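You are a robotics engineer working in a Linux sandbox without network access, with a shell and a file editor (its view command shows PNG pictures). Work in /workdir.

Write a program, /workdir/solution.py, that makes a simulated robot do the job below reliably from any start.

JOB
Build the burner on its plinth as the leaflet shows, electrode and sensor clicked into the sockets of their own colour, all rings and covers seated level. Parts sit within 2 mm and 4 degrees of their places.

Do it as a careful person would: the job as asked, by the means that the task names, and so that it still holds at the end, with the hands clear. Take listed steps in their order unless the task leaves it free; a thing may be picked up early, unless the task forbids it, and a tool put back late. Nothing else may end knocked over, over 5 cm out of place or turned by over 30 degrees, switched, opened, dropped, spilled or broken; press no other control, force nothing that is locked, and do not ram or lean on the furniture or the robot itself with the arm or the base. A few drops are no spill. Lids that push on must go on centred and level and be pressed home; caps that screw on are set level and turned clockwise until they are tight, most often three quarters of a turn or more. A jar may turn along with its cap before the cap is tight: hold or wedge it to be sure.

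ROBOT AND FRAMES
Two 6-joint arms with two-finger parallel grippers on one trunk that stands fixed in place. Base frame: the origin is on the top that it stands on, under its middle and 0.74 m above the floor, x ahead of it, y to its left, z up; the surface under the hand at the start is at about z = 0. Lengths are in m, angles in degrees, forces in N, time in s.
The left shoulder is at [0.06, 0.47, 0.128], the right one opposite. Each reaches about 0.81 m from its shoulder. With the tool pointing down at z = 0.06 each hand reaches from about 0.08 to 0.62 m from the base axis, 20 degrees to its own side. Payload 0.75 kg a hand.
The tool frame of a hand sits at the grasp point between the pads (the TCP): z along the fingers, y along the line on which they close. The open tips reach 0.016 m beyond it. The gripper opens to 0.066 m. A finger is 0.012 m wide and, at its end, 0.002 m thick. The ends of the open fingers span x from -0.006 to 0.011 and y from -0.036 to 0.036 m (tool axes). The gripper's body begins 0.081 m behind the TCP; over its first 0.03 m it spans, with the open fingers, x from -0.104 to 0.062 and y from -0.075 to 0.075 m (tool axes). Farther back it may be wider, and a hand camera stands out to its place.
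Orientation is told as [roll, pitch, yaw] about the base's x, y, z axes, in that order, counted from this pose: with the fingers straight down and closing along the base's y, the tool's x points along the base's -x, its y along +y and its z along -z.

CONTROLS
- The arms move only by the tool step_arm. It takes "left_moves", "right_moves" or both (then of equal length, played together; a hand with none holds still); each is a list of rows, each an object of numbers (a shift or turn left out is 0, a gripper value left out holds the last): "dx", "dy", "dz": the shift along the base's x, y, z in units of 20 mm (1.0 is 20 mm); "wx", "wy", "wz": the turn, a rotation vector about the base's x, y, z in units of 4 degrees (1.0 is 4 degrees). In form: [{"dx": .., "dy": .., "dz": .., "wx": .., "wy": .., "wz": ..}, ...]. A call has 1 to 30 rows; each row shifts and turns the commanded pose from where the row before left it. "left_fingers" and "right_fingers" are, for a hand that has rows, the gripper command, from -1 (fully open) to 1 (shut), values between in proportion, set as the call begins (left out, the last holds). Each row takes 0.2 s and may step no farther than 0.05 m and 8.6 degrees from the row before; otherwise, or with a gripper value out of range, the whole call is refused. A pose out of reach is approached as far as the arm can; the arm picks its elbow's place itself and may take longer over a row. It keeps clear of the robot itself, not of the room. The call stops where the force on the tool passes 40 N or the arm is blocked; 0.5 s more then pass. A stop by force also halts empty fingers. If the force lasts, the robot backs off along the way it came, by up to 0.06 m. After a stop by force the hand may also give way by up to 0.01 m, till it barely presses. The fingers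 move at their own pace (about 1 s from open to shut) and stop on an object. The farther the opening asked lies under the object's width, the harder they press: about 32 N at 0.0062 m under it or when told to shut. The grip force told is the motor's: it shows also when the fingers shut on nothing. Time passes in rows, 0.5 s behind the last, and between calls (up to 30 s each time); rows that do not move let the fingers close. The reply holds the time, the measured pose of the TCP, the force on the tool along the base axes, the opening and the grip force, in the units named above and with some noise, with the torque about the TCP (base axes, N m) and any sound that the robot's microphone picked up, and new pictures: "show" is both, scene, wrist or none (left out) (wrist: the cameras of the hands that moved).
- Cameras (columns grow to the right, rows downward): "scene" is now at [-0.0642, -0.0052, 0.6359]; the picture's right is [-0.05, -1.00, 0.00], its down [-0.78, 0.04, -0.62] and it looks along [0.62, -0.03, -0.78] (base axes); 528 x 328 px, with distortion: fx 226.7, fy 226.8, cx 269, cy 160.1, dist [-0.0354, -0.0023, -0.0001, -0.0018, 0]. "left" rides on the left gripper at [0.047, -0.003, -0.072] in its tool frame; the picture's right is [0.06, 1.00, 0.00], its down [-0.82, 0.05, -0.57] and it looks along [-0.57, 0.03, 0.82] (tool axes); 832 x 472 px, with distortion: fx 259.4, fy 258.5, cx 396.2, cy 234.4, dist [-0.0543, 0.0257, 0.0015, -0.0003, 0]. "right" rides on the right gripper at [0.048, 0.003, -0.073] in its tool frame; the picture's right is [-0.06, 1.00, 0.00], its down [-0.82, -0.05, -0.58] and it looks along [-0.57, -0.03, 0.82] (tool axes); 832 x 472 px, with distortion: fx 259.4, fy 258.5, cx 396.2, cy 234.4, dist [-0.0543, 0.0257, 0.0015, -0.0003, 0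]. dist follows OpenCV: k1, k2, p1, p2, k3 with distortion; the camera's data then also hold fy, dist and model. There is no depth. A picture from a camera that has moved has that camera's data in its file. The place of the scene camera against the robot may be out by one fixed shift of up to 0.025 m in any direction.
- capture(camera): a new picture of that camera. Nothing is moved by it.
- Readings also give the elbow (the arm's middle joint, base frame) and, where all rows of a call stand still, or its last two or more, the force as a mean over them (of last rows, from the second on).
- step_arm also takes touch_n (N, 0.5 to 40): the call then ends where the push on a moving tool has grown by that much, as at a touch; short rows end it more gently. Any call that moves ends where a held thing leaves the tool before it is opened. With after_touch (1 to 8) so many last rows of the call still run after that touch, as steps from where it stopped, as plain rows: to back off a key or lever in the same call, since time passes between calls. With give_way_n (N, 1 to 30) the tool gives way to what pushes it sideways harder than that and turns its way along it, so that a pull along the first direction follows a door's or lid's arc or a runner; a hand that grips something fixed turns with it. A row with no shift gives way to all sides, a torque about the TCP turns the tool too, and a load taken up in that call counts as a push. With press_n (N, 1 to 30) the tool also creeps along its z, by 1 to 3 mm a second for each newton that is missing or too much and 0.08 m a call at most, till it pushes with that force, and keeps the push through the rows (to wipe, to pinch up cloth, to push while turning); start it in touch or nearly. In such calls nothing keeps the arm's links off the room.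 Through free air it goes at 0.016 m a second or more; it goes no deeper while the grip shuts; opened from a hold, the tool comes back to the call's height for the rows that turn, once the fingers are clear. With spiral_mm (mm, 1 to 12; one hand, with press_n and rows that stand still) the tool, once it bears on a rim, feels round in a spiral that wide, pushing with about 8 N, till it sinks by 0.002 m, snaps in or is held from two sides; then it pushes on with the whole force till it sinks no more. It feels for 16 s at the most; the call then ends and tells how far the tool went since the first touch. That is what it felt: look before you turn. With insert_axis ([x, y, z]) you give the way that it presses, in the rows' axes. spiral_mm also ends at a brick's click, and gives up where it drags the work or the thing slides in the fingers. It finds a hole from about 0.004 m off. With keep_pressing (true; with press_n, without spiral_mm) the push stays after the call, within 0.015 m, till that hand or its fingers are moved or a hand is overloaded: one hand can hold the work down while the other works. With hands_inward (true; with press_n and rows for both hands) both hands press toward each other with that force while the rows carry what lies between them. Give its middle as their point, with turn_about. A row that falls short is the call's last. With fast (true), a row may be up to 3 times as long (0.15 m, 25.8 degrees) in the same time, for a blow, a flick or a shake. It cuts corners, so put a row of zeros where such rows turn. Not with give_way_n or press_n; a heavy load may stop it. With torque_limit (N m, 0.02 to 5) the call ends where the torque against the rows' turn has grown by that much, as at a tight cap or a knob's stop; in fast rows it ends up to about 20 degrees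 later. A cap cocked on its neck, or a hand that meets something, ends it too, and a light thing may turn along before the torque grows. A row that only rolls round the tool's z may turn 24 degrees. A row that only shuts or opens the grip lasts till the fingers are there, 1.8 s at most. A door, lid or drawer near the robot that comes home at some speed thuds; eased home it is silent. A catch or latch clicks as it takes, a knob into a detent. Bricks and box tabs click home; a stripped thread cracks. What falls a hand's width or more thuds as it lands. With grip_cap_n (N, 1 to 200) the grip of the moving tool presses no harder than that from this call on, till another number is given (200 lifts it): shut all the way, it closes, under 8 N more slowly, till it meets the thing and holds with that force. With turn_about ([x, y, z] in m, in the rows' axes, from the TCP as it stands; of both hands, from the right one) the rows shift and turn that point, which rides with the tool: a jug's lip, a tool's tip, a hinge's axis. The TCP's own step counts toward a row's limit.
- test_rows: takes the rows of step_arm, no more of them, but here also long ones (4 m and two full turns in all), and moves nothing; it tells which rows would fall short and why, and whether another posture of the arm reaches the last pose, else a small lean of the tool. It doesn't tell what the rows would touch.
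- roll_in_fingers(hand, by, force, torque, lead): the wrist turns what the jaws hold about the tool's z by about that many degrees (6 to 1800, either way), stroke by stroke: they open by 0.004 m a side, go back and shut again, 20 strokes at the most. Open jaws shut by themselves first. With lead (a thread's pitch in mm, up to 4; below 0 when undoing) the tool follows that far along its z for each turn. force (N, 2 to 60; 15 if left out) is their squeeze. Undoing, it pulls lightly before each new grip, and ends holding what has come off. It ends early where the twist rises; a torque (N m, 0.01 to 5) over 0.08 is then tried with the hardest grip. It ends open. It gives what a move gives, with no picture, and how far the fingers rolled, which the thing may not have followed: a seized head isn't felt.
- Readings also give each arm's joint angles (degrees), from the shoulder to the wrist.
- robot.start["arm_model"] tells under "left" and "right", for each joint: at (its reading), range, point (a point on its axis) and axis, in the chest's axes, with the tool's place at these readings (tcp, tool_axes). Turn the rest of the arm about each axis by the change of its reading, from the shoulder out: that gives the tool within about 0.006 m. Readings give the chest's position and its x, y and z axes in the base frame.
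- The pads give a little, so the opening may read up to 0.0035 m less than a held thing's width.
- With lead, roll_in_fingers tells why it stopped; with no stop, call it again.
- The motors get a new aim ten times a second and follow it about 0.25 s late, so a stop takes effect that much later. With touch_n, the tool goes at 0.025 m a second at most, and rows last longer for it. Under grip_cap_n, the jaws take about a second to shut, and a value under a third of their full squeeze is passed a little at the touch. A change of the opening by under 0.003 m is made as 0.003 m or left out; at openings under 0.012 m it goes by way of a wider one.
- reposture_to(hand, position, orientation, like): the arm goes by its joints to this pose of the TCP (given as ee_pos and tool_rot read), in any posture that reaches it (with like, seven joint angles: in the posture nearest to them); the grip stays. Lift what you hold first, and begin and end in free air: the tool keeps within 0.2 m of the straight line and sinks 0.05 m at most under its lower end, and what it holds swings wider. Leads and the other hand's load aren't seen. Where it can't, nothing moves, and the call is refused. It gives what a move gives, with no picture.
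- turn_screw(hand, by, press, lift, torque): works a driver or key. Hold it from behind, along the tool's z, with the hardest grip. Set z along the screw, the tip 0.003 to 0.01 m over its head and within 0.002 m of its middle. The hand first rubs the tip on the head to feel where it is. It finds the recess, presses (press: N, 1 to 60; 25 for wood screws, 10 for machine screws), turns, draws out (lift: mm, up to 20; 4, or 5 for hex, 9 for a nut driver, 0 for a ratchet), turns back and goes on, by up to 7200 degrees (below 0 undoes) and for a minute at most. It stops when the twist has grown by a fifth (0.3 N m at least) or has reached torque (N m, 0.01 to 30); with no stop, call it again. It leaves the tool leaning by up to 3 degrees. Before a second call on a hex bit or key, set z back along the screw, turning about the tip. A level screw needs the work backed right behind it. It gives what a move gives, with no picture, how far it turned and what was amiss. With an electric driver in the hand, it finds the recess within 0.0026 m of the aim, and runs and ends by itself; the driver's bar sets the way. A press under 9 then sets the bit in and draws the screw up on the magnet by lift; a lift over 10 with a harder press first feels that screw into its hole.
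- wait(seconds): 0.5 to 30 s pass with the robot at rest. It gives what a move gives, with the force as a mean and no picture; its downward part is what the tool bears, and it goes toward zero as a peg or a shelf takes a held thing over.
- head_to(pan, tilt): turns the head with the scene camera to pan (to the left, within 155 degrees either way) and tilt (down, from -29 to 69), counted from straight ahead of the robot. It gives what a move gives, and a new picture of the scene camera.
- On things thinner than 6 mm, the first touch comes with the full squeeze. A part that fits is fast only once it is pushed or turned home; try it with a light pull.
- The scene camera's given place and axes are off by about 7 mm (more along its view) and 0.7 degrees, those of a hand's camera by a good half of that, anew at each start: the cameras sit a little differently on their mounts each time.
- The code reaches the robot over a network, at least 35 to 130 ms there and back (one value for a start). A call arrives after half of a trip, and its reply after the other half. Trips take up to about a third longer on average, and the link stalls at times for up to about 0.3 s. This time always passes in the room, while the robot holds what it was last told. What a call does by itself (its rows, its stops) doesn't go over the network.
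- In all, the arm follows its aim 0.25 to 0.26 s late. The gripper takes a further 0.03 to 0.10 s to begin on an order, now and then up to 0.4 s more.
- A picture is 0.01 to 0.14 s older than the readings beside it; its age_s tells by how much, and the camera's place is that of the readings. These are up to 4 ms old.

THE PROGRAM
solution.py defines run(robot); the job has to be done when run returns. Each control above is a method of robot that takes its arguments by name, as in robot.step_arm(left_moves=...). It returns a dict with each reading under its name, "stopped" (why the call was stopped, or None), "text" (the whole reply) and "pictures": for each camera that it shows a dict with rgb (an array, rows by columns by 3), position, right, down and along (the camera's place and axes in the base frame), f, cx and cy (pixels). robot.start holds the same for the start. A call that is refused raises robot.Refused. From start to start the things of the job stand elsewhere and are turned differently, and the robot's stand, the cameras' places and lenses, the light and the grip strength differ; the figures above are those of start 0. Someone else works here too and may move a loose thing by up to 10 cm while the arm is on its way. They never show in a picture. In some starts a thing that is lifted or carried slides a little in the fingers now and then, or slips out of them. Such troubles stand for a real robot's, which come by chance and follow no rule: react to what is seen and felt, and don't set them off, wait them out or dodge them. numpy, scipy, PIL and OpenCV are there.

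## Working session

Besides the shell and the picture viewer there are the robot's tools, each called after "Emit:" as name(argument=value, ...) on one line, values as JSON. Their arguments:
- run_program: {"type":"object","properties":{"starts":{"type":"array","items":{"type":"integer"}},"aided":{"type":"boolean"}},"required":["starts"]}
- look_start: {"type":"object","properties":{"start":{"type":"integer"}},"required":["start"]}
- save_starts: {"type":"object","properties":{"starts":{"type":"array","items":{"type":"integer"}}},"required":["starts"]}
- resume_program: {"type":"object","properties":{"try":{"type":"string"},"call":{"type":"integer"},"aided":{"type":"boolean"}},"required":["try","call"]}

Start 0 reads:
clock: 0.0
left_ee_pos: [0.3515, 0.0455, 0.2226]
left_tool_rot: [0.8, 0.5, -0.1]
left_contact_force: [4.3, -5.9, 3.8]
left_ft_torque: [0.13, 0.03, 0.01]
left_opening: 0.066
left_gripper_force: 0.1
left_joint angles: [55.5, 39.0, 0.0, 31.8, 0.0, 110.1, 55.4]
left_elbow: [0.1931, 0.276, 0.3239]
right_ee_pos: [0.3862, -0.3712, 0.2944]
right_tool_rot: [-0.3, 0.4, 0.0]
right_contact_force: [0.9, -0.1, -0.1]
right_ft_torque: [-0.01, -0.01, 0.0]
right_opening: 0.066
right_gripper_force: 0.1
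right_joint angles: [16.9, -1.9, 0.0, 79.6, -0.2, 102.9, 16.8]
right_elbow: [0.1071, -0.4561, 0.4299]
chest position: [-0.0001, 0.0001, 0.128]
chest axes: [[1.0, 0.0004, 0.0], [-0.0004, 1.0, 0.0], [0.0, 0.0, 1.0]]
head pan, tilt: [-3.1, 51.7]
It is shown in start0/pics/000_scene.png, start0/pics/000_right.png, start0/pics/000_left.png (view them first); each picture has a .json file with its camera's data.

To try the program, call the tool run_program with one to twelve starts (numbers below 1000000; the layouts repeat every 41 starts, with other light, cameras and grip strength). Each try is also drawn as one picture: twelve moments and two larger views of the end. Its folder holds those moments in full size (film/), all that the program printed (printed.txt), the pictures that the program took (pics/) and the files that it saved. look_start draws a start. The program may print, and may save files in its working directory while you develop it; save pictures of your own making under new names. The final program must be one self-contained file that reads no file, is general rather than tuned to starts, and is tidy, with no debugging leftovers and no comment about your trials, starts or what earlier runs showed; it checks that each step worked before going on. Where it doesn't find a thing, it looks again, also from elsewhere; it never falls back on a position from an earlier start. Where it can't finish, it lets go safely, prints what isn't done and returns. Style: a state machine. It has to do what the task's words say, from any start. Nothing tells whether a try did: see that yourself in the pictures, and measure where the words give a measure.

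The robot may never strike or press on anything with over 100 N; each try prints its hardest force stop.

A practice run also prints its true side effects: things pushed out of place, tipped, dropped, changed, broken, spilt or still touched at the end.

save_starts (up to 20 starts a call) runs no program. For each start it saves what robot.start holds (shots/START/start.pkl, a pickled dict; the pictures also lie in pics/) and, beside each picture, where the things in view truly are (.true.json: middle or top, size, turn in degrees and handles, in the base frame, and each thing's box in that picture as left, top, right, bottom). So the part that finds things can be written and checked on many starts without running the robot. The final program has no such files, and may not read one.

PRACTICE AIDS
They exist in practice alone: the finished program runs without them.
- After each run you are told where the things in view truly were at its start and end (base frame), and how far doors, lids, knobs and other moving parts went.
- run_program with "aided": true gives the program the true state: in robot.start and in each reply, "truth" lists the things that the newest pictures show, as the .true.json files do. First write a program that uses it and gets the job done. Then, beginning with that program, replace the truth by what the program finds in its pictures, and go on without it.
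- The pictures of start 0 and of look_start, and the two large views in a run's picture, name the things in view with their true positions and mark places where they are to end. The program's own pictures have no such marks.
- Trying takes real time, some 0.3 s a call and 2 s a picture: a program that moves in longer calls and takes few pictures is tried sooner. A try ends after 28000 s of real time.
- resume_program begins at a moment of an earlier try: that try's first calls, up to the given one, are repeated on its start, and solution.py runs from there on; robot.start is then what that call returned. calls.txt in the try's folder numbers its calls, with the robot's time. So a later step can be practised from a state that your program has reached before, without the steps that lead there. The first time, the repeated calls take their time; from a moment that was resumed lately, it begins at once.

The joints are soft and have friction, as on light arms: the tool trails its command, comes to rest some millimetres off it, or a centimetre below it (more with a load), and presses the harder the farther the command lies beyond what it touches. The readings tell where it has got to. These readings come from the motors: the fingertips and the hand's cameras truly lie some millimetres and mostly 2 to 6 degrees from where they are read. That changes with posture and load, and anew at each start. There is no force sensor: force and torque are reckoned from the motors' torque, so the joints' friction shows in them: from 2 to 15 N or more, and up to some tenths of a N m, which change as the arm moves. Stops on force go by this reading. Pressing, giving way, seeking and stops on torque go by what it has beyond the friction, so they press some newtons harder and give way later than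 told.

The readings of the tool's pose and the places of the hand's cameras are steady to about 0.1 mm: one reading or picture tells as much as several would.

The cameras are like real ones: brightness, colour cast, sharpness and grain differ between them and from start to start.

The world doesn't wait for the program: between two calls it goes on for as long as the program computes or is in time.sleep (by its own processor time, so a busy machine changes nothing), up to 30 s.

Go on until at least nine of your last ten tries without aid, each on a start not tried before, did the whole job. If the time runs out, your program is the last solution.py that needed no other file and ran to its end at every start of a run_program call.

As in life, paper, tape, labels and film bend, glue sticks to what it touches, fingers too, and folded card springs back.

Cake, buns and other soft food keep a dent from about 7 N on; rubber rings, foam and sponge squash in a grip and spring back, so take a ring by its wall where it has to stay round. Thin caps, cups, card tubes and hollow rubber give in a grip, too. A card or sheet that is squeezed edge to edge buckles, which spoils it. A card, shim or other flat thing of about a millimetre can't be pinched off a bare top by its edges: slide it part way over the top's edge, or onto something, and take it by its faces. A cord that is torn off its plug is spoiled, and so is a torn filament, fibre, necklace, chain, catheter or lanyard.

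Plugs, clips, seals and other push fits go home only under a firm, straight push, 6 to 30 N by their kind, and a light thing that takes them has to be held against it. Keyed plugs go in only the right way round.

```bash
cd /workdir; ls -laR . | head -50; for f in start0/pics/*.json; do echo $f; cat $f; echo; done; nproc; free -g; python3 -c "import sys, numpy, scipy, cv2, PIL; print(sys.version, numpy.__version__, scipy.__version__, cv2.__version__)"
```

```text
.:
total 16
drwxr-xr-x  4 agent agent 4096 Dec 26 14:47 .
drwxr-xr-x 22 root  root  4096 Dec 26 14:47 ..
drwxr-xr-x  2 agent agent 4096 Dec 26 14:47 pics
drwxr-xr-x  3 agent agent 4096 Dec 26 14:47 start0

./pics:
total 8
drwxr-xr-x 2 agent agent 4096 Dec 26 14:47 .
drwxr-xr-x 4 agent agent 4096 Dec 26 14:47 ..

./start0:
total 12
drwxr-xr-x 3 agent agent 4096 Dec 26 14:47 .
drwxr-xr-x 4 agent agent 4096 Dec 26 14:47 ..
drwxr-xr-x 2 agent agent 4096 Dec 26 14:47 pics

./start0/pics:
total 1260
drwxr-xr-x 2 agent agent   4096 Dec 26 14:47 .
drwxr-xr-x 3 agent agent   4096 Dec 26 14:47 ..
-rw-r--r-- 1 agent agent    276 Jan  1  1970 000_left.json
-rw-r--r-- 1 agent agent 596438 Jan  1  1970 000_left.png
-rw-r--r-- 1 agent agent    280 Jan  1  1970 000_right.json
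-rw-r--r-- 1 agent agent 440459 Jan  1  1970 000_right.png
-rw-r--r-- 1 agent agent    281 Jan  1  1970 000_scene.json
-rw-r--r-- 1 agent agent 228728 Jan  1  1970 000_scene.png
start0/pics/000_left.json
{"position": [0.305, 0.0418, 0.2961], "right": [-0.0583, 0.9982, 0.0152], "down": [0.8215, 0.0393, 0.5689], "along": [0.5672, 0.0457, -0.8222], "f": 259.4, "cx": 396.2, "cy": 234.4, "fy": 258.5, "dist": [-0.0543, 0.0257, 0.0015, -0.0003, 0], "model": "radial", "age_s": 0.052}
start0/pics/000_right.json
{"position": [0.3391, -0.3685, 0.3669], "right": [0.0587, 0.9982, -0.0047], "down": [0.8201, -0.0456, 0.5705], "along": [0.5692, -0.0373, -0.8213], "f": 259.4, "cx": 396.2, "cy": 234.4, "fy": 258.5, "dist": [-0.0543, 0.0257, 0.0015, -0.0003, 0], "model": "radial", "age_s": 0.047}
start0/pics/000_scene.json
{"position": [-0.0642, -0.0052, 0.6359], "right": [-0.0536, -0.9986, 0.0], "down": [-0.7832, 0.042, -0.6203], "along": [0.6195, -0.0332, -0.7843], "f": 226.7, "cx": 269.0, "cy": 160.1, "fy": 226.8, "dist": [-0.0354, -0.0023, -0.0001, -0.0018, 0], "model": "radial", "age_s": 0.029}
2
               total        used        free      shared  buff/cache   available
Mem:               3           0           3           0           0           3
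Swap:              0           0           0
3.13.15 (main, Aug  5 2026, 12:25:43) [GCC 15.3.0] 2.3.5 1.16.1 4.12.0
```

View /workdir/start0/pics/000_scene.png

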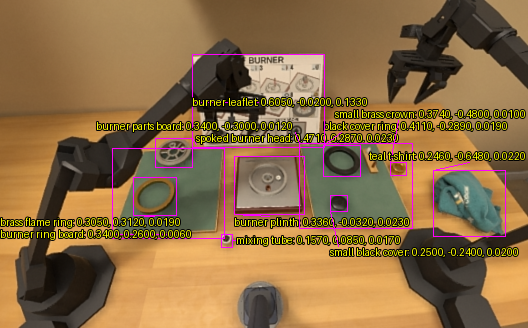

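View /workdir/start0/pics/000_left.png

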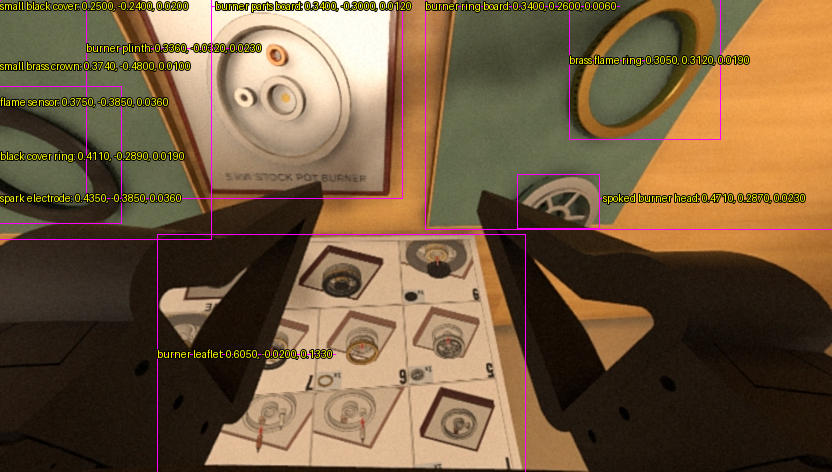

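View /workdir/start0/pics/000_right.png

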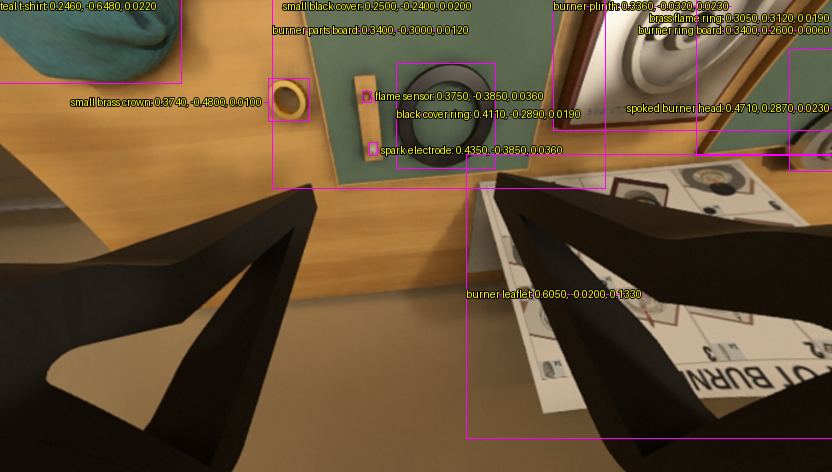

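Emit:
save_starts(starts=[0,1,2,3,4,5,6,7,8,9,10,11,12,13,14,15,16,17,18,19])

```text
shots/0: start.pkl, pics/000_scene.true.json, pics/000_right.true.json, pics/000_left.true.json
shots/1: start.pkl, pics/000_scene.true.json, pics/000_right.true.json, pics/000_left.true.json
shots/2: start.pkl, pics/000_scene.true.json, pics/000_right.true.json, pics/000_left.true.json
shots/3: start.pkl, pics/000_scene.true.json, pics/000_right.true.json, pics/000_left.true.json
shots/4: start.pkl, pics/000_scene.true.json, pics/000_right.true.json, pics/000_left.true.json
shots/5: start.pkl, pics/000_scene.true.json, pics/000_right.true.json, pics/000_left.true.json
shots/6: start.pkl, pics/000_scene.true.json, pics/000_right.true.json, pics/000_left.true.json
shots/7: start.pkl, pics/000_scene.true.json, pics/000_right.true.json, pics/000_left.true.json
shots/8: start.pkl, pics/000_scene.true.json, pics/000_right.true.json, pics/000_left.true.json
shots/9: start.pkl, pics/000_scene.true.json, pics/000_right.true.json, pics/000_left.true.json
shots/10: start.pkl, pics/000_scene.true.json, pics/000_right.true.json, pics/000_left.true.json
shots/11: start.pkl, pics/000_scene.true.json, pics/000_right.true.json, pics/000_left.true.json
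shots/12: start.pkl, pics/000_scene.true.json, pics/000_right.true.json, pics/000_left.true.json
shots/13: start.pkl, pics/000_scene.true.json, pics/000_right.true.json, pics/000_left.true.json
shots/14: start.pkl, pics/000_scene.true.json, pics/000_right.true.json, pics/000_left.true.json
shots/15: start.pkl, pics/000_scene.true.json, pics/000_right.true.json, pics/000_left.true.json
shots/16: start.pkl, pics/000_scene.true.json, pics/000_right.true.json, pics/000_left.true.json
shots/17: start.pkl, pics/000_scene.true.json, pics/000_right.true.json, pics/000_left.true.json
shots/18: start.pkl, pics/000_scene.true.json, pics/000_right.true.json, pics/000_left.true.json
shots/19: start.pkl, pics/000_scene.true.json, pics/000_right.true.json, pics/000_left.true.json
```

Emit:
look_start(start=1)

```text
clock: 0.0
left_ee_pos: [0.2905, 0.0024, 0.2219]
left_tool_rot: [0.7, 0.3, -0.1]
left_contact_force: [-0.4, 1.0, -0.6]
left_ft_torque: [0.02, 0.02, 0.0]
left_opening: 0.066
left_gripper_force: 0.2
left_joint angles: [63.8, 42.2, 0.0, 26.1, 0.0, 112.6, 63.7]
left_elbow: [0.168, 0.25, 0.3101]
right_ee_pos: [0.304, -0.2869, 0.3231]
right_tool_rot: [-0.2, 0.4, 0.2]
right_contact_force: [-0.8, -1.1, -0.8]
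right_ft_torque: [-0.02, 0.0, 0.01]
right_opening: 0.066
right_gripper_force: 0.1
right_joint angles: [36.8, -7.4, 0.0, 80.1, 0.2, 107.8, 36.6]
right_elbow: [0.0763, -0.458, 0.4329]
chest position: [0.0001, 0.0001, 0.1279]
chest axes: [[1.0, 0.0, 0.0], [0.0, 1.0, 0.0], [0.0, 0.0, 1.0]]
head pan, tilt: [3.9, 51.4]
pictures: runs/002_start1/pics/000_scene.png, runs/002_start1/pics/000_right.png, runs/002_start1/pics/000_left.png
```

```bash
cd /workdir; cat shots/0/pics/000_scene.true.json; echo; python3 -c "
import pickle
d=pickle.load(open('shots/0/start.pkl','rb'))
for k,v in d.items():
    if k=='pictures':
        for c,p in v.items(): print(c,{kk:(vv if kk!='rgb' else vv.shape) for kk,vv in p.items()})
    else: print(k,':',v)
"; ls shots/0/pics
```

```text
{"time_s": 0.0, "things": [{"name": "burner plinth", "centre": [0.336, -0.032, 0.023], "size": [0.2, 0.2, 0.045], "yaw": 89.0, "tilt": 0, "foot_top_z": [0.0, 0.045], "box": [234, 156, 304, 214]}, {"name": "mixing tube", "centre": [0.157, 0.085, 0.017], "size": [0.027, 0.027, 0.034], "yaw": 160.0, "tilt": 0, "foot_top_z": [0.0, 0.034], "box": [221, 234, 232, 247]}, {"name": "spoked burner head", "centre": [0.471, 0.287, 0.023], "size": [0.12, 0.12, 0.022], "yaw": -162.0, "tilt": 0, "foot_top_z": [0.012, 0.034], "box": [155, 138, 192, 167]}, {"name": "brass flame ring", "centre": [0.305, 0.312, 0.019], "size": [0.12, 0.12, 0.014], "yaw": 165.0, "tilt": 0, "foot_top_z": [0.012, 0.026], "box": [133, 177, 176, 215]}, {"name": "black cover ring", "centre": [0.411, -0.289, 0.019], "size": [0.125, 0.125, 0.013], "yaw": -169.0, "tilt": 0, "foot_top_z": [0.012, 0.025], "box": [323, 145, 360, 176]}, {"name": "small brass crown", "centre": [0.374, -0.48, 0.01], "size": [0.044, 0.044, 0.019], "yaw": -22.0, "tilt": 0, "foot_top_z":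 [0.0, 0.019], "box": [390, 162, 406, 175]}, {"name": "small black cover", "centre": [0.25, -0.24, 0.02], "size": [0.049, 0.049, 0.015], "yaw": -90.0, "tilt": 0, "foot_top_z": [0.012, 0.027], "box": [330, 195, 347, 211]}, {"name": "spark electrode", "centre": [0.435, -0.385, 0.036], "size": [0.01, 0.01, 0.045], "yaw": -90.0, "tilt": 0, "foot_top_z": [0.013, 0.058]}, {"name": "flame sensor", "centre": [0.375, -0.385, 0.036], "size": [0.01, 0.01, 0.045], "yaw": -90.0, "tilt": 0, "foot_top_z": [0.013, 0.058]}, {"name": "burner leaflet", "centre": [0.605, -0.02, 0.133], "size": [0.42, 0.193, 0.265], "yaw": -90.0, "tilt": 0, "foot_top_z": [0.0, 0.265], "box": [192, 54, 324, 147]}, {"name": "burner ring board", "centre": [0.34, 0.26, 0.006], "size": [0.286, 0.306, 0.012], "yaw": -90.0, "tilt": 0, "foot_top_z": [0.0, 0.012], "box": [112, 148, 224, 238]}, {"name": "burner parts board", "centre": [0.34, -0.3, 0.012], "size": [0.286, 0.306, 0.023], "yaw": -90.0, "tilt": 0, "foot_top_z": [0.0, 0.023], "box": [299, 143, 412, 228]}, {"name": "teal t-shirt", "centre": [0.246, -0.648, 0.022], "corners": [[0.129, -0.704, 0.005], [0.263, -0.759, 0.015], [0.341, -0.645, 0.016], [0.214, -0.542, 0.01]], "top_z": 0.065, "own_corners": [[0.269, -0.698, 0.003], [0.24, -0.644, 0.002], [0.307, -0.615, 0.001], [0.131, -0.692, 0.001]], "lies_open": 0.22, "neck": [0.21, -0.603, 0.002], "box": [433, 170, 505, 236]}]}
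stopped : None
text : clock: 0.0
left_ee_pos: [0.3515, 0.0455, 0.2226]
left_tool_rot: [0.8, 0.5, -0.1]
left_contact_force: [4.3, -5.9, 3.8]
left_ft_torque: [0.13, 0.03, 0.01]
left_opening: 0.066
left_gripper_force: 0.1
left_joint angles: [55.5, 39.0, 0.0, 31.8, 0.0, 110.1, 55.4]
left_elbow: [0.1931, 0.276, 0.3239]
right_ee_pos: [0.3862, -0.3712, 0.2944]
right_tool_rot: [-0.3, 0.4, 0.0]
right_contact_force: [0.9, -0.1, -0.1]
right_ft_torque: [-0.01, -0.01, 0.0]
right_opening: 0.066
right_gripper_force: 0.1
right_joint angles: [16.9, -1.9, 0.0, 79.6, -0.2, 102.9, 16.8]
right_elbow: [0.1071, -0.4561, 0.4299]
chest position: [-0.0001, 0.0001, 0.128]
chest axes: [[1.0, 0.0004, 0.0], [-0.0004, 1.0, 0.0], [0.0, 0.0, 1.0]]
head pan, tilt: [-3.1, 51.7]
clock : 0.0
left_ee_pos : [0.3515, 0.0455, 0.2226]
left_tool_rot : [0.8, 0.5, -0.1]
left_contact_force : [4.3, -5.9, 3.8]
left_ft_torque : [0.13, 0.03, 0.01]
left_opening : 0.066
left_gripper_force : 0.1
left_joint angles : [55.5, 39.0, 0.0, 31.8, 0.0, 110.1, 55.4]
left_elbow : [0.1931, 0.276, 0.3239]
right_ee_pos : [0.3862, -0.3712, 0.2944]
right_tool_rot : [-0.3, 0.4, 0.0]
right_contact_force : [0.9, -0.1, -0.1]
right_ft_torque : [-0.01, -0.01, 0.0]
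right_opening : 0.066
right_gripper_force : 0.1
right_joint angles : [16.9, -1.9, 0.0, 79.6, -0.2, 102.9, 16.8]
right_elbow : [0.1071, -0.4561, 0.4299]
chest position : [-0.0001, 0.0001, 0.128]
chest axes : [[1.0, 0.0004, 0.0], [-0.0004, 1.0, 0.0], [0.0, 0.0, 1.0]]
head pan, tilt : [-3.1, 51.7]
scene {'position': array([-0.0642, -0.0052,  0.6359]), 'right': array([-0.0536, -0.9986,  0.    ]), 'down': array([-0.7832,  0.042 , -0.6203]), 'along': array([ 0.6195, -0.0332, -0.7843]), 'f': 226.7, 'cx': 269.0, 'cy': 160.1, 'fy': 226.8, 'dist': array([-0.0354, -0.0023, -0.0001, -0.0018,  0.    ]), 'model': 'radial', 'age_s': 0.029, 'rgb': (328, 528, 3)}
right {'position': array([ 0.3391, -0.3685,  0.3669]), 'right': array([ 0.0587,  0.9982, -0.0047]), 'down': array([ 0.8201, -0.0456,  0.5705]), 'along': array([ 0.5692, -0.0373, -0.8213]), 'f': 259.4, 'cx': 396.2, 'cy': 234.4, 'fy': 258.5, 'dist': array([-0.0543,  0.0257,  0.0015, -0.0003,  0.    ]), 'model': 'radial', 'age_s': 0.047, 'rgb': (472, 832, 3)}
left {'position': array([0.305 , 0.0418, 0.2961]), 'right': array([-0.0583,  0.9982,  0.0152]), 'down': array([0.8215, 0.0393, 0.5689]), 'along': array([ 0.5672,  0.0457, -0.8222]), 'f': 259.4, 'cx': 396.2, 'cy': 234.4, 'fy': 258.5, 'dist': array([-0.0543,  0.0257,  0.0015, -0.0003,  0.    ]), 'model': 'radial', 'age_s': 0.052, 'rgb': (472, 832, 3)}
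arm_model : {'left': {'at': [55.52, 38.99, 0.0, 31.82, 0.04, 110.14, 55.39], 'range': [[-175.0, 175.0], [-104.0, 70.0], [0.0, 0.0], [2.0, 178.0], [-175.0, 175.0], [-105.0, 126.0], [-175.0, 175.0]], 'point': [[0.06, 0.47, -0.048], [0.06, 0.47, 0.0], [0.06, 0.47, 0.0], [0.1931, 0.2763, 0.1958], [0.3, 0.1206, 0.2615], [0.3535, 0.0427, 0.2944], [0.3524, 0.0441, 0.1896]], 'axis': [[0.0, 0.0, -1.0], [0.8243, 0.5662, 0.0], [0.0, 0.0, 0.0], [0.8243, 0.5662, 0.0], [-0.5347, 0.7785, -0.3287], [0.8244, 0.566, -0.0007], [0.0099, -0.0132, 0.9999]], 'slides': [False, False, False, False, False, False, False], 'tcp': [0.3516, 0.0454, 0.0946], 'tool_axes': [[-1.0, 0.0016, 0.0091], [0.0018, 0.9999, 0.0132], [-0.0091, 0.0132, -0.9999]]}, 'right': {'at': [16.95, -1.95, 0.0, 79.61, -0.2, 102.86, 16.83], 'range': [[-175.0, 175.0], [-104.0, 70.0], [0.0, 0.0], [2.0, 178.0], [-175.0, 175.0], [-105.0, 126.0], [-175.0, 175.0]], 'point': [[0.06, -0.47, -0.048], [0.06, -0.47, 0.0], [0.06, -0.47, 0.0], [0.1072, -0.4556, 0.3019], [0.2941, -0.3987, 0.3446], [0.3875, -0.3702, 0.366], [0.3867, -0.3708, 0.2613]], 'axis': [[0.0, 0.0, 1.0], [-0.2915, 0.9566, 0.0], [0.0, 0.0, 0.0], [-0.2915, 0.9566, 0.0], [0.9345, 0.2848, 0.2137], [-0.2908, 0.9568, -0.0034], [-0.0077, -0.0059, -1.0]], 'slides': [False, False, False, False, False, False, False], 'tcp': [0.3861, -0.3714, 0.1663], 'tool_axes': [[-1.0, -0.0004, 0.0069], [-0.0005, 1.0, -0.0059], [-0.0069, -0.0059, -1.0]]}}
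000_left.json
000_left.png
000_left.true.json
000_right.json
000_right.png
000_right.true.json
000_scene.json
000_scene.png
000_scene.true.json
```

View /workdir/runs/002_start1/pics/000_scene.png

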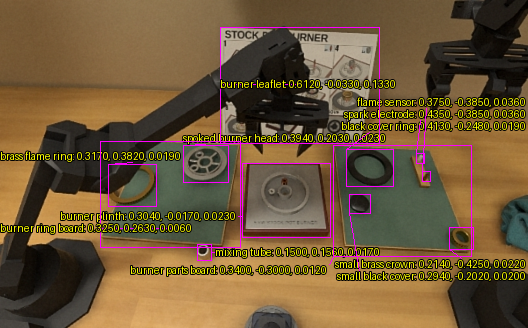

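Emit:
save_starts(starts=[20,21,22,23,24,25,26,27,28,29,30,31,32,33,34,35,36,37,38,39])

```text
shots/20: start.pkl, pics/000_scene.true.json, pics/000_right.true.json, pics/000_left.true.json
shots/21: start.pkl, pics/000_scene.true.json, pics/000_right.true.json, pics/000_left.true.json
shots/22: start.pkl, pics/000_scene.true.json, pics/000_right.true.json, pics/000_left.true.json
shots/23: start.pkl, pics/000_scene.true.json, pics/000_right.true.json, pics/000_left.true.json
shots/24: start.pkl, pics/000_scene.true.json, pics/000_right.true.json, pics/000_left.true.json
shots/25: start.pkl, pics/000_scene.true.json, pics/000_right.true.json, pics/000_left.true.json
shots/26: start.pkl, pics/000_scene.true.json, pics/000_right.true.json, pics/000_left.true.json
shots/27: start.pkl, pics/000_scene.true.json, pics/000_right.true.json, pics/000_left.true.json
shots/28: start.pkl, pics/000_scene.true.json, pics/000_right.true.json, pics/000_left.true.json
shots/29: start.pkl, pics/000_scene.true.json, pics/000_right.true.json, pics/000_left.true.json
shots/30: start.pkl, pics/000_scene.true.json, pics/000_right.true.json, pics/000_left.true.json
shots/31: start.pkl, pics/000_scene.true.json, pics/000_right.true.json, pics/000_left.true.json
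shots/32: start.pkl, pics/000_scene.true.json, pics/000_right.true.json, pics/000_left.true.json
shots/33: start.pkl, pics/000_scene.true.json, pics/000_right.true.json, pics/000_left.true.json
shots/34: start.pkl, pics/000_scene.true.json, pics/000_right.true.json, pics/000_left.true.json
shots/35: start.pkl, pics/000_scene.true.json, pics/000_right.true.json, pics/000_left.true.json
shots/36: start.pkl, pics/000_scene.true.json, pics/000_right.true.json, pics/000_left.true.json
shots/37: start.pkl, pics/000_scene.true.json, pics/000_right.true.json, pics/000_left.true.json
shots/38: start.pkl, pics/000_scene.true.json, pics/000_right.true.json, pics/000_left.true.json
shots/39: start.pkl, pics/000_scene.true.json, pics/000_right.true.json, pics/000_left.true.json
```

```bash
cd /workdir; cat > survey.py <<'E'
import json,glob,pickle,os
from collections import defaultdict
D=defaultdict(list)
for s in range(41):
    if not os.path.exists(f'shots/{s}'): continue
    th={}
    for c in ('scene','left','right'):
        for t in json.load(open(f'shots/{s}/pics/000_{c}.true.json'))['things']:
            th[t['name']]=t
    for n,t in th.items(): D[n].append((s,t))
for n,l in D.items():
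    print('==',n,len(l))
    if len(l)>20:
        print('  sizes',set(tuple(t.get('size',())) for s,t in l))
        print('  ',' '.join(f"{s}:({t['centre'][0]:.3f},{t['centre'][1]:.3f},{t['centre'][2]:.3f},{t.get('yaw',0):.0f})" for s,t in l))
    else:
        print('  ',' '.join(f"{s}:({t['centre'][0]:.3f},{t['centre'][1]:.3f},{t['centre'][2]:.3f}) {t.get('size')}" for s,t in l))
E
python3 survey.py
```

```text
== burner plinth 40
  sizes {(0.2, 0.2, 0.045)}
   0:(0.336,-0.032,0.023,89) 1:(0.304,-0.017,0.023,-87) 2:(0.372,-0.025,0.023,-89) 3:(0.300,-0.020,0.023,-90) 4:(0.259,-0.072,0.023,-78) 5:(0.300,-0.020,0.023,-90) 6:(0.303,-0.061,0.023,-91) 7:(0.300,-0.020,0.023,-90) 8:(0.346,-0.026,0.023,171) 9:(0.305,-0.024,0.023,-87) 10:(0.340,-0.022,0.023,171) 11:(0.218,-0.011,0.023,174) 12:(0.305,-0.013,0.023,-89) 13:(0.222,-0.079,0.023,-94) 14:(0.300,-0.120,0.023,-90) 15:(0.317,-0.015,0.023,9) 16:(0.300,-0.020,0.023,-90) 17:(0.239,-0.027,0.023,-173) 18:(0.300,-0.020,0.023,-90) 19:(0.300,-0.020,0.023,-90) 20:(0.373,-0.021,0.023,7) 21:(0.305,-0.008,0.023,-96) 22:(0.265,-0.021,0.023,-100) 23:(0.300,-0.119,0.023,-92) 24:(0.300,-0.070,0.023,-90) 25:(0.320,-0.021,0.023,84) 26:(0.305,-0.005,0.023,-87) 27:(0.353,-0.025,0.023,-98) 28:(0.300,-0.070,0.023,-90) 29:(0.219,-0.023,0.023,86) 30:(0.300,-0.020,0.023,-90) 31:(0.302,-0.012,0.023,-93) 32:(0.305,-0.015,0.023,-92) 33:(0.327,-0.021,0.023,167) 34:(0.300,-0.020,0.023,-90) 35:(0.300,-0.020,0.023,-90) 36:(0.300,-0.020,0.023,-90) 37:(0.352,-0.021,0.023,81) 38:(0.300,-0.020,0.023,-90) 39:(0.306,-0.021,0.023,-91)
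== mixing tube 40
  sizes {(0.027, 0.027, 0.034)}
   0:(0.157,0.085,0.017,160) 1:(0.150,0.156,0.017,-51) 2:(0.193,0.125,0.029,-134) 3:(0.155,-0.019,0.017,30) 4:(0.158,0.109,0.017,173) 5:(0.173,0.070,0.017,-178) 6:(0.212,0.082,0.029,-157) 7:(0.150,0.170,0.017,-3) 8:(0.151,-0.056,0.017,65) 9:(0.234,0.166,0.029,86) 10:(0.249,0.148,0.029,171) 11:(0.150,0.166,0.017,-126) 12:(0.171,0.027,0.017,-166) 13:(0.215,0.091,0.029,-31) 14:(0.147,-0.180,0.017,-159) 15:(0.154,0.097,0.017,-15) 16:(0.190,0.149,0.029,44) 17:(0.155,0.135,0.017,-21) 18:(0.216,0.149,0.029,-2) 19:(0.171,0.083,0.017,-179) 20:(0.225,0.082,0.013,-180) 21:(0.159,0.136,0.017,138) 22:(0.161,0.157,0.017,-123) 23:(0.156,-0.064,0.017,77) 24:(0.201,0.091,0.029,58) 25:(0.169,0.033,0.017,23) 26:(0.157,0.100,0.017,-107) 27:(0.171,-0.025,0.017,102) 28:(0.164,-0.043,0.017,-5) 29:(0.212,0.155,0.029,-36) 30:(0.148,-0.030,0.017,108) 31:(0.160,0.112,0.017,13) 32:(0.216,0.162,0.029,20) 33:(0.153,0.128,0.017,-31) 34:(0.152,0.089,0.017,-50) 35:(0.161,0.040,0.017,-127) 36:(0.172,0.128,0.017,-82) 37:(0.228,0.134,0.029,-48) 38:(0.161,0.135,0.017,134) 39:(0.157,0.050,0.017,11)
== spoked burner head 40
  sizes {(0.12, 0.12, 0.022)}
   0:(0.471,0.287,0.023,-162) 1:(0.394,0.203,0.023,-50) 2:(0.363,0.208,0.023,-111) 3:(0.462,0.286,0.023,-7) 4:(0.371,0.142,0.023,0) 5:(0.470,0.296,0.023,84) 6:(0.410,0.150,0.023,-50) 7:(0.322,0.233,0.023,108) 8:(0.410,0.200,0.023,-50) 9:(0.395,0.207,0.023,-54) 10:(0.410,0.200,0.023,-50) 11:(0.304,0.202,0.023,-150) 12:(0.458,0.290,0.023,85) 13:(0.383,0.153,0.023,-55) 14:(0.351,0.097,0.023,-158) 15:(0.452,0.299,0.023,94) 16:(0.339,0.233,0.023,86) 17:(0.316,0.195,0.023,-158) 18:(0.413,0.224,0.023,-8) 19:(0.410,0.200,0.023,-50) 20:(0.410,0.200,0.023,-50) 21:(0.375,0.216,0.023,155) 22:(0.392,0.226,0.023,45) 23:(0.369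,0.123,0.023,-52) 24:(0.405,0.151,0.023,-49) 25:(0.354,0.199,0.023,16) 26:(0.449,0.309,0.023,-4) 27:(0.401,0.181,0.023,-17) 28:(0.379,0.132,0.023,62) 29:(0.433,0.319,0.023,-142) 30:(0.220,0.185,0.023,166) 31:(0.410,0.200,0.023,-50) 32:(0.455,0.310,0.023,175) 33:(0.410,0.200,0.023,-50) 34:(0.410,0.200,0.023,-50) 35:(0.410,0.200,0.023,-50) 36:(0.340,0.190,0.023,79) 37:(0.410,0.200,0.023,-50) 38:(0.434,0.230,0.023,-89) 39:(0.400,0.225,0.023,-45)
== brass flame ring 40
  sizes {(0.12, 0.12, 0.014)}
   0:(0.305,0.312,0.019,165) 1:(0.317,0.382,0.019,-64) 2:(0.300,0.408,0.018,-119) 3:(0.289,0.401,0.019,132) 4:(0.300,0.275,0.019,-90) 5:(0.294,0.387,0.019,119) 6:(0.324,0.361,0.018,-21) 7:(0.267,0.408,0.019,-131) 8:(0.364,0.390,0.019,-31) 9:(0.316,0.388,0.019,177) 10:(0.300,0.325,0.019,-90) 11:(0.315,0.379,0.019,-112) 12:(0.295,0.349,0.019,-94) 13:(0.267,0.348,0.019,-66) 14:(0.285,0.320,0.018,127) 15:(0.302,0.367,0.019,-86) 16:(0.265,0.405,0.019,-51) 17:(0.296,0.363,0.019,95) 18:(0.288,0.407,0.018,82) 19:(0.267,0.379,0.019,-114) 20:(0.294,0.423,0.016,170) 21:(0.324,0.394,0.019,27) 22:(0.348,0.391,0.019,-7) 23:(0.332,0.298,0.019,-83) 24:(0.291,0.363,0.017,81) 25:(0.343,0.389,0.019,22) 26:(0.271,0.371,0.019,-35) 27:(0.291,0.363,0.019,-177) 28:(0.300,0.319,0.019,-161) 29:(0.261,0.398,0.019,105) 30:(0.279,0.402,0.019,-41) 31:(0.367,0.368,0.019,-85) 32:(0.270,0.334,0.019,1) 33:(0.352,0.409,0.018,174) 34:(0.351,0.407,0.018,146) 35:(0.300,0.325,0.019,-90) 36:(0.310,0.423,0.016,-107) 37:(0.329,0.412,0.018,40) 38:(0.334,0.402,0.019,8) 39:(0.297,0.401,0.019,165)
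== black cover ring 40
  sizes {(0.125, 0.125, 0.013)}
   0:(0.411,-0.289,0.019,-169) 1:(0.413,-0.248,0.019,-95) 2:(0.388,-0.229,0.019,-109) 3:(0.385,-0.295,0.019,-179) 4:(0.405,-0.290,0.019,-90) 5:(0.416,-0.292,0.019,93) 6:(0.344,-0.333,0.019,94) 7:(0.403,-0.266,0.019,-170) 8:(0.401,-0.265,0.019,2) 9:(0.383,-0.265,0.019,162) 10:(0.405,-0.240,0.019,-90) 11:(0.405,-0.240,0.019,-90) 12:(0.409,-0.263,0.019,164) 13:(0.405,-0.290,0.019,-90) 14:(0.382,-0.337,0.019,-2) 15:(0.405,-0.240,0.019,-90) 16:(0.345,-0.476,0.014,-93) 17:(0.391,-0.244,0.019,-149) 18:(0.383,-0.229,0.019,-54) 19:(0.392,-0.221,0.019,-110) 20:(0.390,-0.275,0.019,109) 21:(0.405,-0.240,0.019,-90) 22:(0.375,-0.235,0.019,171) 23:(0.405,-0.340,0.019,-90) 24:(0.393,-0.270,0.019,-58) 25:(0.405,-0.240,0.019,-90) 26:(0.312,-0.237,0.019,66) 27:(0.406,-0.260,0.019,82) 28:(0.371,-0.290,0.019,-120) 29:(0.405,-0.284,0.019,-91) 30:(0.356,-0.267,0.019,171) 31:(0.393,-0.266,0.019,-20) 32:(0.341,-0.244,0.019,-13) 33:(0.380,-0.246,0.019,20) 34:(0.380,-0.277,0.019,-32) 35:(0.420,-0.240,0.019,99) 36:(0.391,-0.225,0.019,-90) 37:(0.374,-0.240,0.019,-13) 38:(0.377,-0.254,0.019,41) 39:(0.428,-0.279,0.019,-91)
== small brass crown 40
  sizes {(0.044, 0.044, 0.019)}
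   0:(0.374,-0.480,0.010,-22) 1:(0.214,-0.425,0.022,-166) 2:(0.383,-0.470,0.010,-159) 3:(0.207,-0.434,0.022,33) 4:(0.321,-0.471,0.022,-77) 5:(0.300,-0.361,0.022,38) 6:(0.397,-0.506,0.016,-146) 7:(0.432,-0.484,0.010,84) 8:(0.294,-0.440,0.022,-9) 9:(0.248,-0.442,0.022,-73) 10:(0.272,-0.348,0.022,73) 11:(0.313,-0.369,0.022,28) 12:(0.292,-0.334,0.022,162) 13:(0.293,-0.365,0.022,101) 14:(0.208,-0.490,0.022,-57) 15:(0.254,-0.441,0.022,63) 16:(0.399,-0.297,0.022,14) 17:(0.180,-0.368,0.019,-162) 18:(0.470,-0.458,0.016,151) 19:(0.180,-0.359,0.019,115) 20:(0.234,-0.390,0.022,-163) 21:(0.304,-0.352,0.022,54) 22:(0.233,-0.316,0.022,85) 23:(0.317,-0.480,0.022,-138) 24:(0.310,-0.436,0.022,50) 25:(0.239,-0.315,0.022,-4) 26:(0.287,-0.387,0.022,141) 27:(0.269,-0.326,0.022,171) 28:(0.215,-0.399,0.022,101) 29:(0.200,-0.401,0.022,28) 30:(0.254,-0.441,0.022,11) 31:(0.317,-0.394,0.022,-91) 32:(0.325,-0.475,0.010,29) 33:(0.226,-0.426,0.022,-118) 34:(0.464,-0.467,0.010,-81) 35:(0.313,-0.357,0.022,-111) 36:(0.213,-0.402,0.022,-173) 37:(0.321,-0.420,0.022,148) 38:(0.339,-0.481,0.010,-127) 39:(0.249,-0.330,0.022,-44)
== small black cover 40
  sizes {(0.049, 0.049, 0.015)}
   0:(0.250,-0.240,0.020,-90) 1:(0.294,-0.202,0.020,146) 2:(0.233,-0.223,0.020,48) 3:(0.244,-0.223,0.020,78) 4:(0.263,-0.314,0.020,-147) 5:(0.191,-0.226,0.020,134) 6:(0.169,-0.291,0.010,-62) 7:(0.159,-0.216,0.008,-156) 8:(0.253,-0.263,0.020,136) 9:(0.149,-0.272,0.008,-41) 10:(0.207,-0.230,0.020,164) 11:(0.150,-0.258,0.008,139) 12:(0.242,-0.223,0.020,-100) 13:(0.195,-0.297,0.020,-124) 14:(0.198,-0.337,0.020,24) 15:(0.284,-0.275,0.020,-164) 16:(0.275,-0.191,0.020,-97) 17:(0.167,-0.252,0.010,47) 18:(0.175,-0.220,0.014,-172) 19:(0.237,-0.269,0.020,27) 20:(0.159,-0.236,0.008,168) 21:(0.295,-0.193,0.020,-179) 22:(0.158,-0.265,0.008,-25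) 23:(0.281,-0.266,0.020,172) 24:(0.190,-0.289,0.020,-148) 25:(0.149,-0.267,0.008,40) 26:(0.173,-0.216,0.010,16) 27:(0.149,-0.271,0.008,97) 28:(0.172,-0.292,0.010,83) 29:(0.160,-0.242,0.008,-147) 30:(0.158,-0.271,0.010,-15) 31:(0.214,-0.234,0.020,23) 32:(0.156,-0.272,0.008,82) 33:(0.238,-0.271,0.020,-144) 34:(0.152,-0.268,0.008,161) 35:(0.284,-0.188,0.020,-108) 36:(0.221,-0.241,0.020,0) 37:(0.214,-0.264,0.020,-131) 38:(0.243,-0.228,0.020,160) 39:(0.171,-0.223,0.010,-63)
== spark electrode 39
  sizes {(0.01, 0.01, 0.045)}
   0:(0.435,-0.385,0.036,-90) 1:(0.435,-0.385,0.036,-90) 2:(0.435,-0.385,0.036,-90) 3:(0.419,-0.378,0.036,-89) 4:(0.435,-0.435,0.036,-90) 5:(0.435,-0.385,0.036,-90) 7:(0.435,-0.385,0.036,-90) 8:(0.435,-0.385,0.036,-90) 9:(0.435,-0.385,0.036,-90) 10:(0.435,-0.385,0.036,-90) 11:(0.435,-0.385,0.036,-90) 12:(0.435,-0.385,0.036,-90) 13:(0.435,-0.435,0.036,-90) 14:(0.435,-0.485,0.036,-90) 15:(0.435,-0.385,0.036,-90) 16:(0.414,-0.392,0.036,-93) 17:(0.435,-0.385,0.036,-90) 18:(0.435,-0.385,0.036,-90) 19:(0.435,-0.385,0.036,-90) 20:(0.435,-0.385,0.036,-90) 21:(0.435,-0.385,0.036,-90) 22:(0.435,-0.385,0.036,-90) 23:(0.435,-0.485,0.036,-90) 24:(0.435,-0.435,0.036,-90) 25:(0.435,-0.385,0.036,-90) 26:(0.435,-0.385,0.036,-90) 27:(0.435,-0.385,0.036,-90) 28:(0.435,-0.435,0.036,-90) 29:(0.435,-0.385,0.036,-90) 30:(0.426,-0.405,0.036,-91) 31:(0.428,-0.381,0.036,-91) 32:(0.435,-0.385,0.036,-90) 33:(0.435,-0.385,0.036,-90) 34:(0.435,-0.385,0.036,-90) 35:(0.435,-0.385,0.036,-90) 36:(0.420,-0.370,0.036,-90) 37:(0.435,-0.385,0.036,-90) 38:(0.435,-0.385,0.036,-90) 39:(0.435,-0.385,0.036,-90)
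== flame sensor 40
  sizes {(0.01, 0.01, 0.045)}
   0:(0.375,-0.385,0.036,-90) 1:(0.375,-0.385,0.036,-90) 2:(0.375,-0.385,0.036,-90) 3:(0.359,-0.379,0.036,-89) 4:(0.375,-0.435,0.036,-90) 5:(0.375,-0.385,0.036,-90) 6:(0.373,-0.428,0.036,-90) 7:(0.375,-0.385,0.036,-90) 8:(0.375,-0.385,0.036,-90) 9:(0.375,-0.385,0.036,-90) 10:(0.375,-0.385,0.036,-90) 11:(0.375,-0.385,0.036,-90) 12:(0.375,-0.385,0.036,-90) 13:(0.375,-0.435,0.036,-90) 14:(0.375,-0.485,0.036,-90) 15:(0.375,-0.385,0.036,-90) 16:(0.354,-0.389,0.036,-93) 17:(0.375,-0.385,0.036,-90) 18:(0.375,-0.385,0.036,-90) 19:(0.375,-0.385,0.036,-90) 20:(0.375,-0.385,0.036,-90) 21:(0.375,-0.385,0.036,-90) 22:(0.375,-0.385,0.036,-90) 23:(0.375,-0.485,0.036,-90) 24:(0.375,-0.435,0.036,-90) 25:(0.375,-0.385,0.036,-90) 26:(0.375,-0.385,0.036,-90) 27:(0.375,-0.385,0.036,-90) 28:(0.375,-0.435,0.036,-90) 29:(0.375,-0.385,0.036,-90) 30:(0.366,-0.404,0.036,-91) 31:(0.368,-0.380,0.036,-91) 32:(0.375,-0.385,0.036,-90) 33:(0.375,-0.385,0.036,-90) 34:(0.375,-0.385,0.036,-90) 35:(0.375,-0.385,0.036,-90) 36:(0.360,-0.370,0.036,-90) 37:(0.375,-0.385,0.036,-90) 38:(0.375,-0.385,0.036,-90) 39:(0.375,-0.385,0.036,-90)
== burner leaflet 36
  sizes {(0.42, 0.193, 0.265)}
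   0:(0.605,-0.020,0.133,-90) 1:(0.612,-0.033,0.133,-91) 2:(0.619,0.005,0.133,-89) 3:(0.618,-0.029,0.133,-91) 5:(0.605,-0.020,0.133,-90) 7:(0.615,-0.067,0.133,-91) 8:(0.611,-0.014,0.133,-90) 9:(0.622,-0.015,0.133,-90) 10:(0.618,-0.034,0.133,-90) 11:(0.610,-0.026,0.133,-89) 12:(0.614,-0.012,0.133,-91) 13:(0.622,-0.097,0.133,-90) 14:(0.616,-0.138,0.133,-89) 15:(0.615,-0.010,0.133,-89) 16:(0.613,-0.144,0.133,-89) 17:(0.610,-0.017,0.133,-89) 18:(0.605,-0.020,0.133,-90) 19:(0.620,0.000,0.133,-90) 20:(0.605,-0.020,0.133,-90) 21:(0.616,-0.013,0.133,-90) 23:(0.616,-0.154,0.133,-92) 24:(0.609,-0.019,0.133,-89) 25:(0.611,0.002,0.133,-91) 26:(0.613,-0.058,0.133,-88) 27:(0.611,-0.026,0.133,-89) 28:(0.605,-0.070,0.133,-90) 29:(0.618,-0.015,0.133,-90) 31:(0.608,0.101,0.133,-90) 32:(0.609,-0.039,0.133,-90) 33:(0.610,-0.032,0.133,-90) 34:(0.613,-0.035,0.133,-89) 35:(0.615,0.055,0.133,-88) 36:(0.612,-0.039,0.133,-90) 37:(0.617,-0.044,0.133,-90) 38:(0.617,-0.019,0.133,-91) 39:(0.605,-0.020,0.133,-90)
== burner ring board 40
  sizes {(0.286, 0.306, 0.012)}
   0:(0.340,0.260,0.006,-90) 1:(0.325,0.263,0.006,-90) 2:(0.340,0.260,0.006,-90) 3:(0.340,0.260,0.006,-90) 4:(0.340,0.210,0.006,-90) 5:(0.330,0.280,0.006,-89) 6:(0.340,0.210,0.006,-90) 7:(0.321,0.265,0.006,-92) 8:(0.340,0.260,0.006,-90) 9:(0.329,0.271,0.006,-94) 10:(0.340,0.260,0.006,-90) 11:(0.340,0.260,0.006,-90) 12:(0.331,0.282,0.006,-94) 13:(0.318,0.219,0.006,-95) 14:(0.310,0.166,0.006,-94) 15:(0.340,0.260,0.006,-90) 16:(0.330,0.259,0.006,-91) 17:(0.340,0.260,0.006,-90) 18:(0.340,0.260,0.006,-90) 19:(0.340,0.260,0.006,-90) 20:(0.340,0.260,0.006,-90) 21:(0.340,0.260,0.006,-90) 22:(0.332,0.257,0.006,-91) 23:(0.301,0.186,0.006,-92) 24:(0.334,0.210,0.006,-89) 25:(0.312,0.272,0.006,-89) 26:(0.340,0.260,0.006,-90) 27:(0.340,0.260,0.006,-90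) 28:(0.327,0.209,0.006,-87) 29:(0.330,0.264,0.006,-86) 30:(0.333,0.257,0.006,-90) 31:(0.340,0.260,0.006,-90) 32:(0.340,0.260,0.006,-90) 33:(0.340,0.260,0.006,-90) 34:(0.340,0.260,0.006,-90) 35:(0.340,0.260,0.006,-90) 36:(0.340,0.260,0.006,-90) 37:(0.340,0.260,0.006,-90) 38:(0.340,0.260,0.006,-90) 39:(0.325,0.279,0.006,-85)
== burner parts board 40
  sizes {(0.286, 0.306, 0.023)}
   0:(0.340,-0.300,0.012,-90) 1:(0.340,-0.300,0.012,-90) 2:(0.340,-0.300,0.012,-90) 3:(0.322,-0.295,0.012,-89) 4:(0.340,-0.350,0.012,-90) 5:(0.340,-0.300,0.012,-90) 6:(0.338,-0.344,0.012,-90) 7:(0.340,-0.300,0.012,-90) 8:(0.340,-0.300,0.012,-90) 9:(0.340,-0.300,0.012,-90) 10:(0.340,-0.300,0.012,-90) 11:(0.340,-0.300,0.012,-90) 12:(0.340,-0.300,0.012,-90) 13:(0.340,-0.350,0.012,-90) 14:(0.340,-0.400,0.012,-90) 15:(0.340,-0.300,0.012,-90) 16:(0.323,-0.303,0.012,-93) 17:(0.340,-0.300,0.012,-90) 18:(0.340,-0.300,0.012,-90) 19:(0.340,-0.300,0.012,-90) 20:(0.340,-0.300,0.012,-90) 21:(0.340,-0.300,0.012,-90) 22:(0.340,-0.300,0.012,-90) 23:(0.340,-0.400,0.012,-90) 24:(0.340,-0.350,0.012,-90) 25:(0.340,-0.300,0.012,-90) 26:(0.340,-0.300,0.012,-90) 27:(0.340,-0.300,0.012,-90) 28:(0.340,-0.350,0.012,-90) 29:(0.340,-0.300,0.012,-90) 30:(0.333,-0.318,0.012,-91) 31:(0.335,-0.294,0.012,-91) 32:(0.340,-0.300,0.012,-90) 33:(0.340,-0.300,0.012,-90) 34:(0.340,-0.300,0.012,-90) 35:(0.340,-0.300,0.012,-90) 36:(0.326,-0.285,0.012,-90) 37:(0.340,-0.300,0.012,-90) 38:(0.340,-0.300,0.012,-90) 39:(0.340,-0.300,0.012,-90)
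== teal t-shirt 19
   0:(0.246,-0.648,0.022) None 4:(0.246,-0.698,0.022) None 8:(0.246,-0.648,0.022) None 9:(0.246,-0.648,0.022) None 13:(0.246,-0.698,0.022) None 15:(0.245,-0.648,0.022) None 16:(0.246,-0.648,0.022) None 17:(0.246,-0.648,0.022) None 24:(0.246,-0.698,0.022) None 26:(0.245,-0.648,0.022) None 27:(0.246,-0.648,0.022) None 28:(0.246,-0.698,0.022) None 30:(0.245,-0.648,0.022) None 33:(0.246,-0.648,0.022) None 35:(0.245,-0.648,0.022) None 36:(0.246,-0.648,0.022) None 37:(0.246,-0.648,0.022) None 38:(0.246,-0.648,0.022) None 39:(0.245,-0.648,0.022) None
```

Emit:
save_starts(starts=[40,41,42,43])

```text
shots/40: start.pkl, pics/000_scene.true.json, pics/000_right.true.json, pics/000_left.true.json
shots/41: start.pkl, pics/000_scene.true.json, pics/000_right.true.json, pics/000_left.true.json
shots/42: start.pkl, pics/000_scene.true.json, pics/000_right.true.json, pics/000_left.true.json
shots/43: start.pkl, pics/000_scene.true.json, pics/000_right.true.json, pics/000_left.true.json
```

```bash
cd /workdir; mkdir -p v; cat > mont.py <<'E'
import pickle,numpy as np,cv2,sys
def m(starts,cam,out,cols,crop=None,sc=1):
    ims=[]
    for s in starts:
        d=pickle.load(open(f'shots/{s}/start.pkl','rb'))
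        im=d['pictures'][cam]['rgb'][:,:,::-1].copy()
        if crop: im=im[crop[1]:crop[3],crop[0]:crop[2]].copy()
        im=cv2.resize(im,None,fx=sc,fy=sc,interpolation=cv2.INTER_CUBIC)
        cv2.putText(im,str(s),(5,20),0,0.7,(0,0,255),2)
        ims.append(im)
    while len(ims)%cols: ims.append(ims[0]*0)
    cv2.imwrite(out,np.vstack([np.hstack(ims[i:i+cols]) for i in range(0,len(ims),cols)]))
if __name__=='__main__':
    m(range(0,20),'scene','v/m0.png',4,(40,20,528,280))
    m(range(20,40),'scene','v/m1.png',4,(40,20,528,280))
E
python3 mont.py
```

```text
(no output)
```

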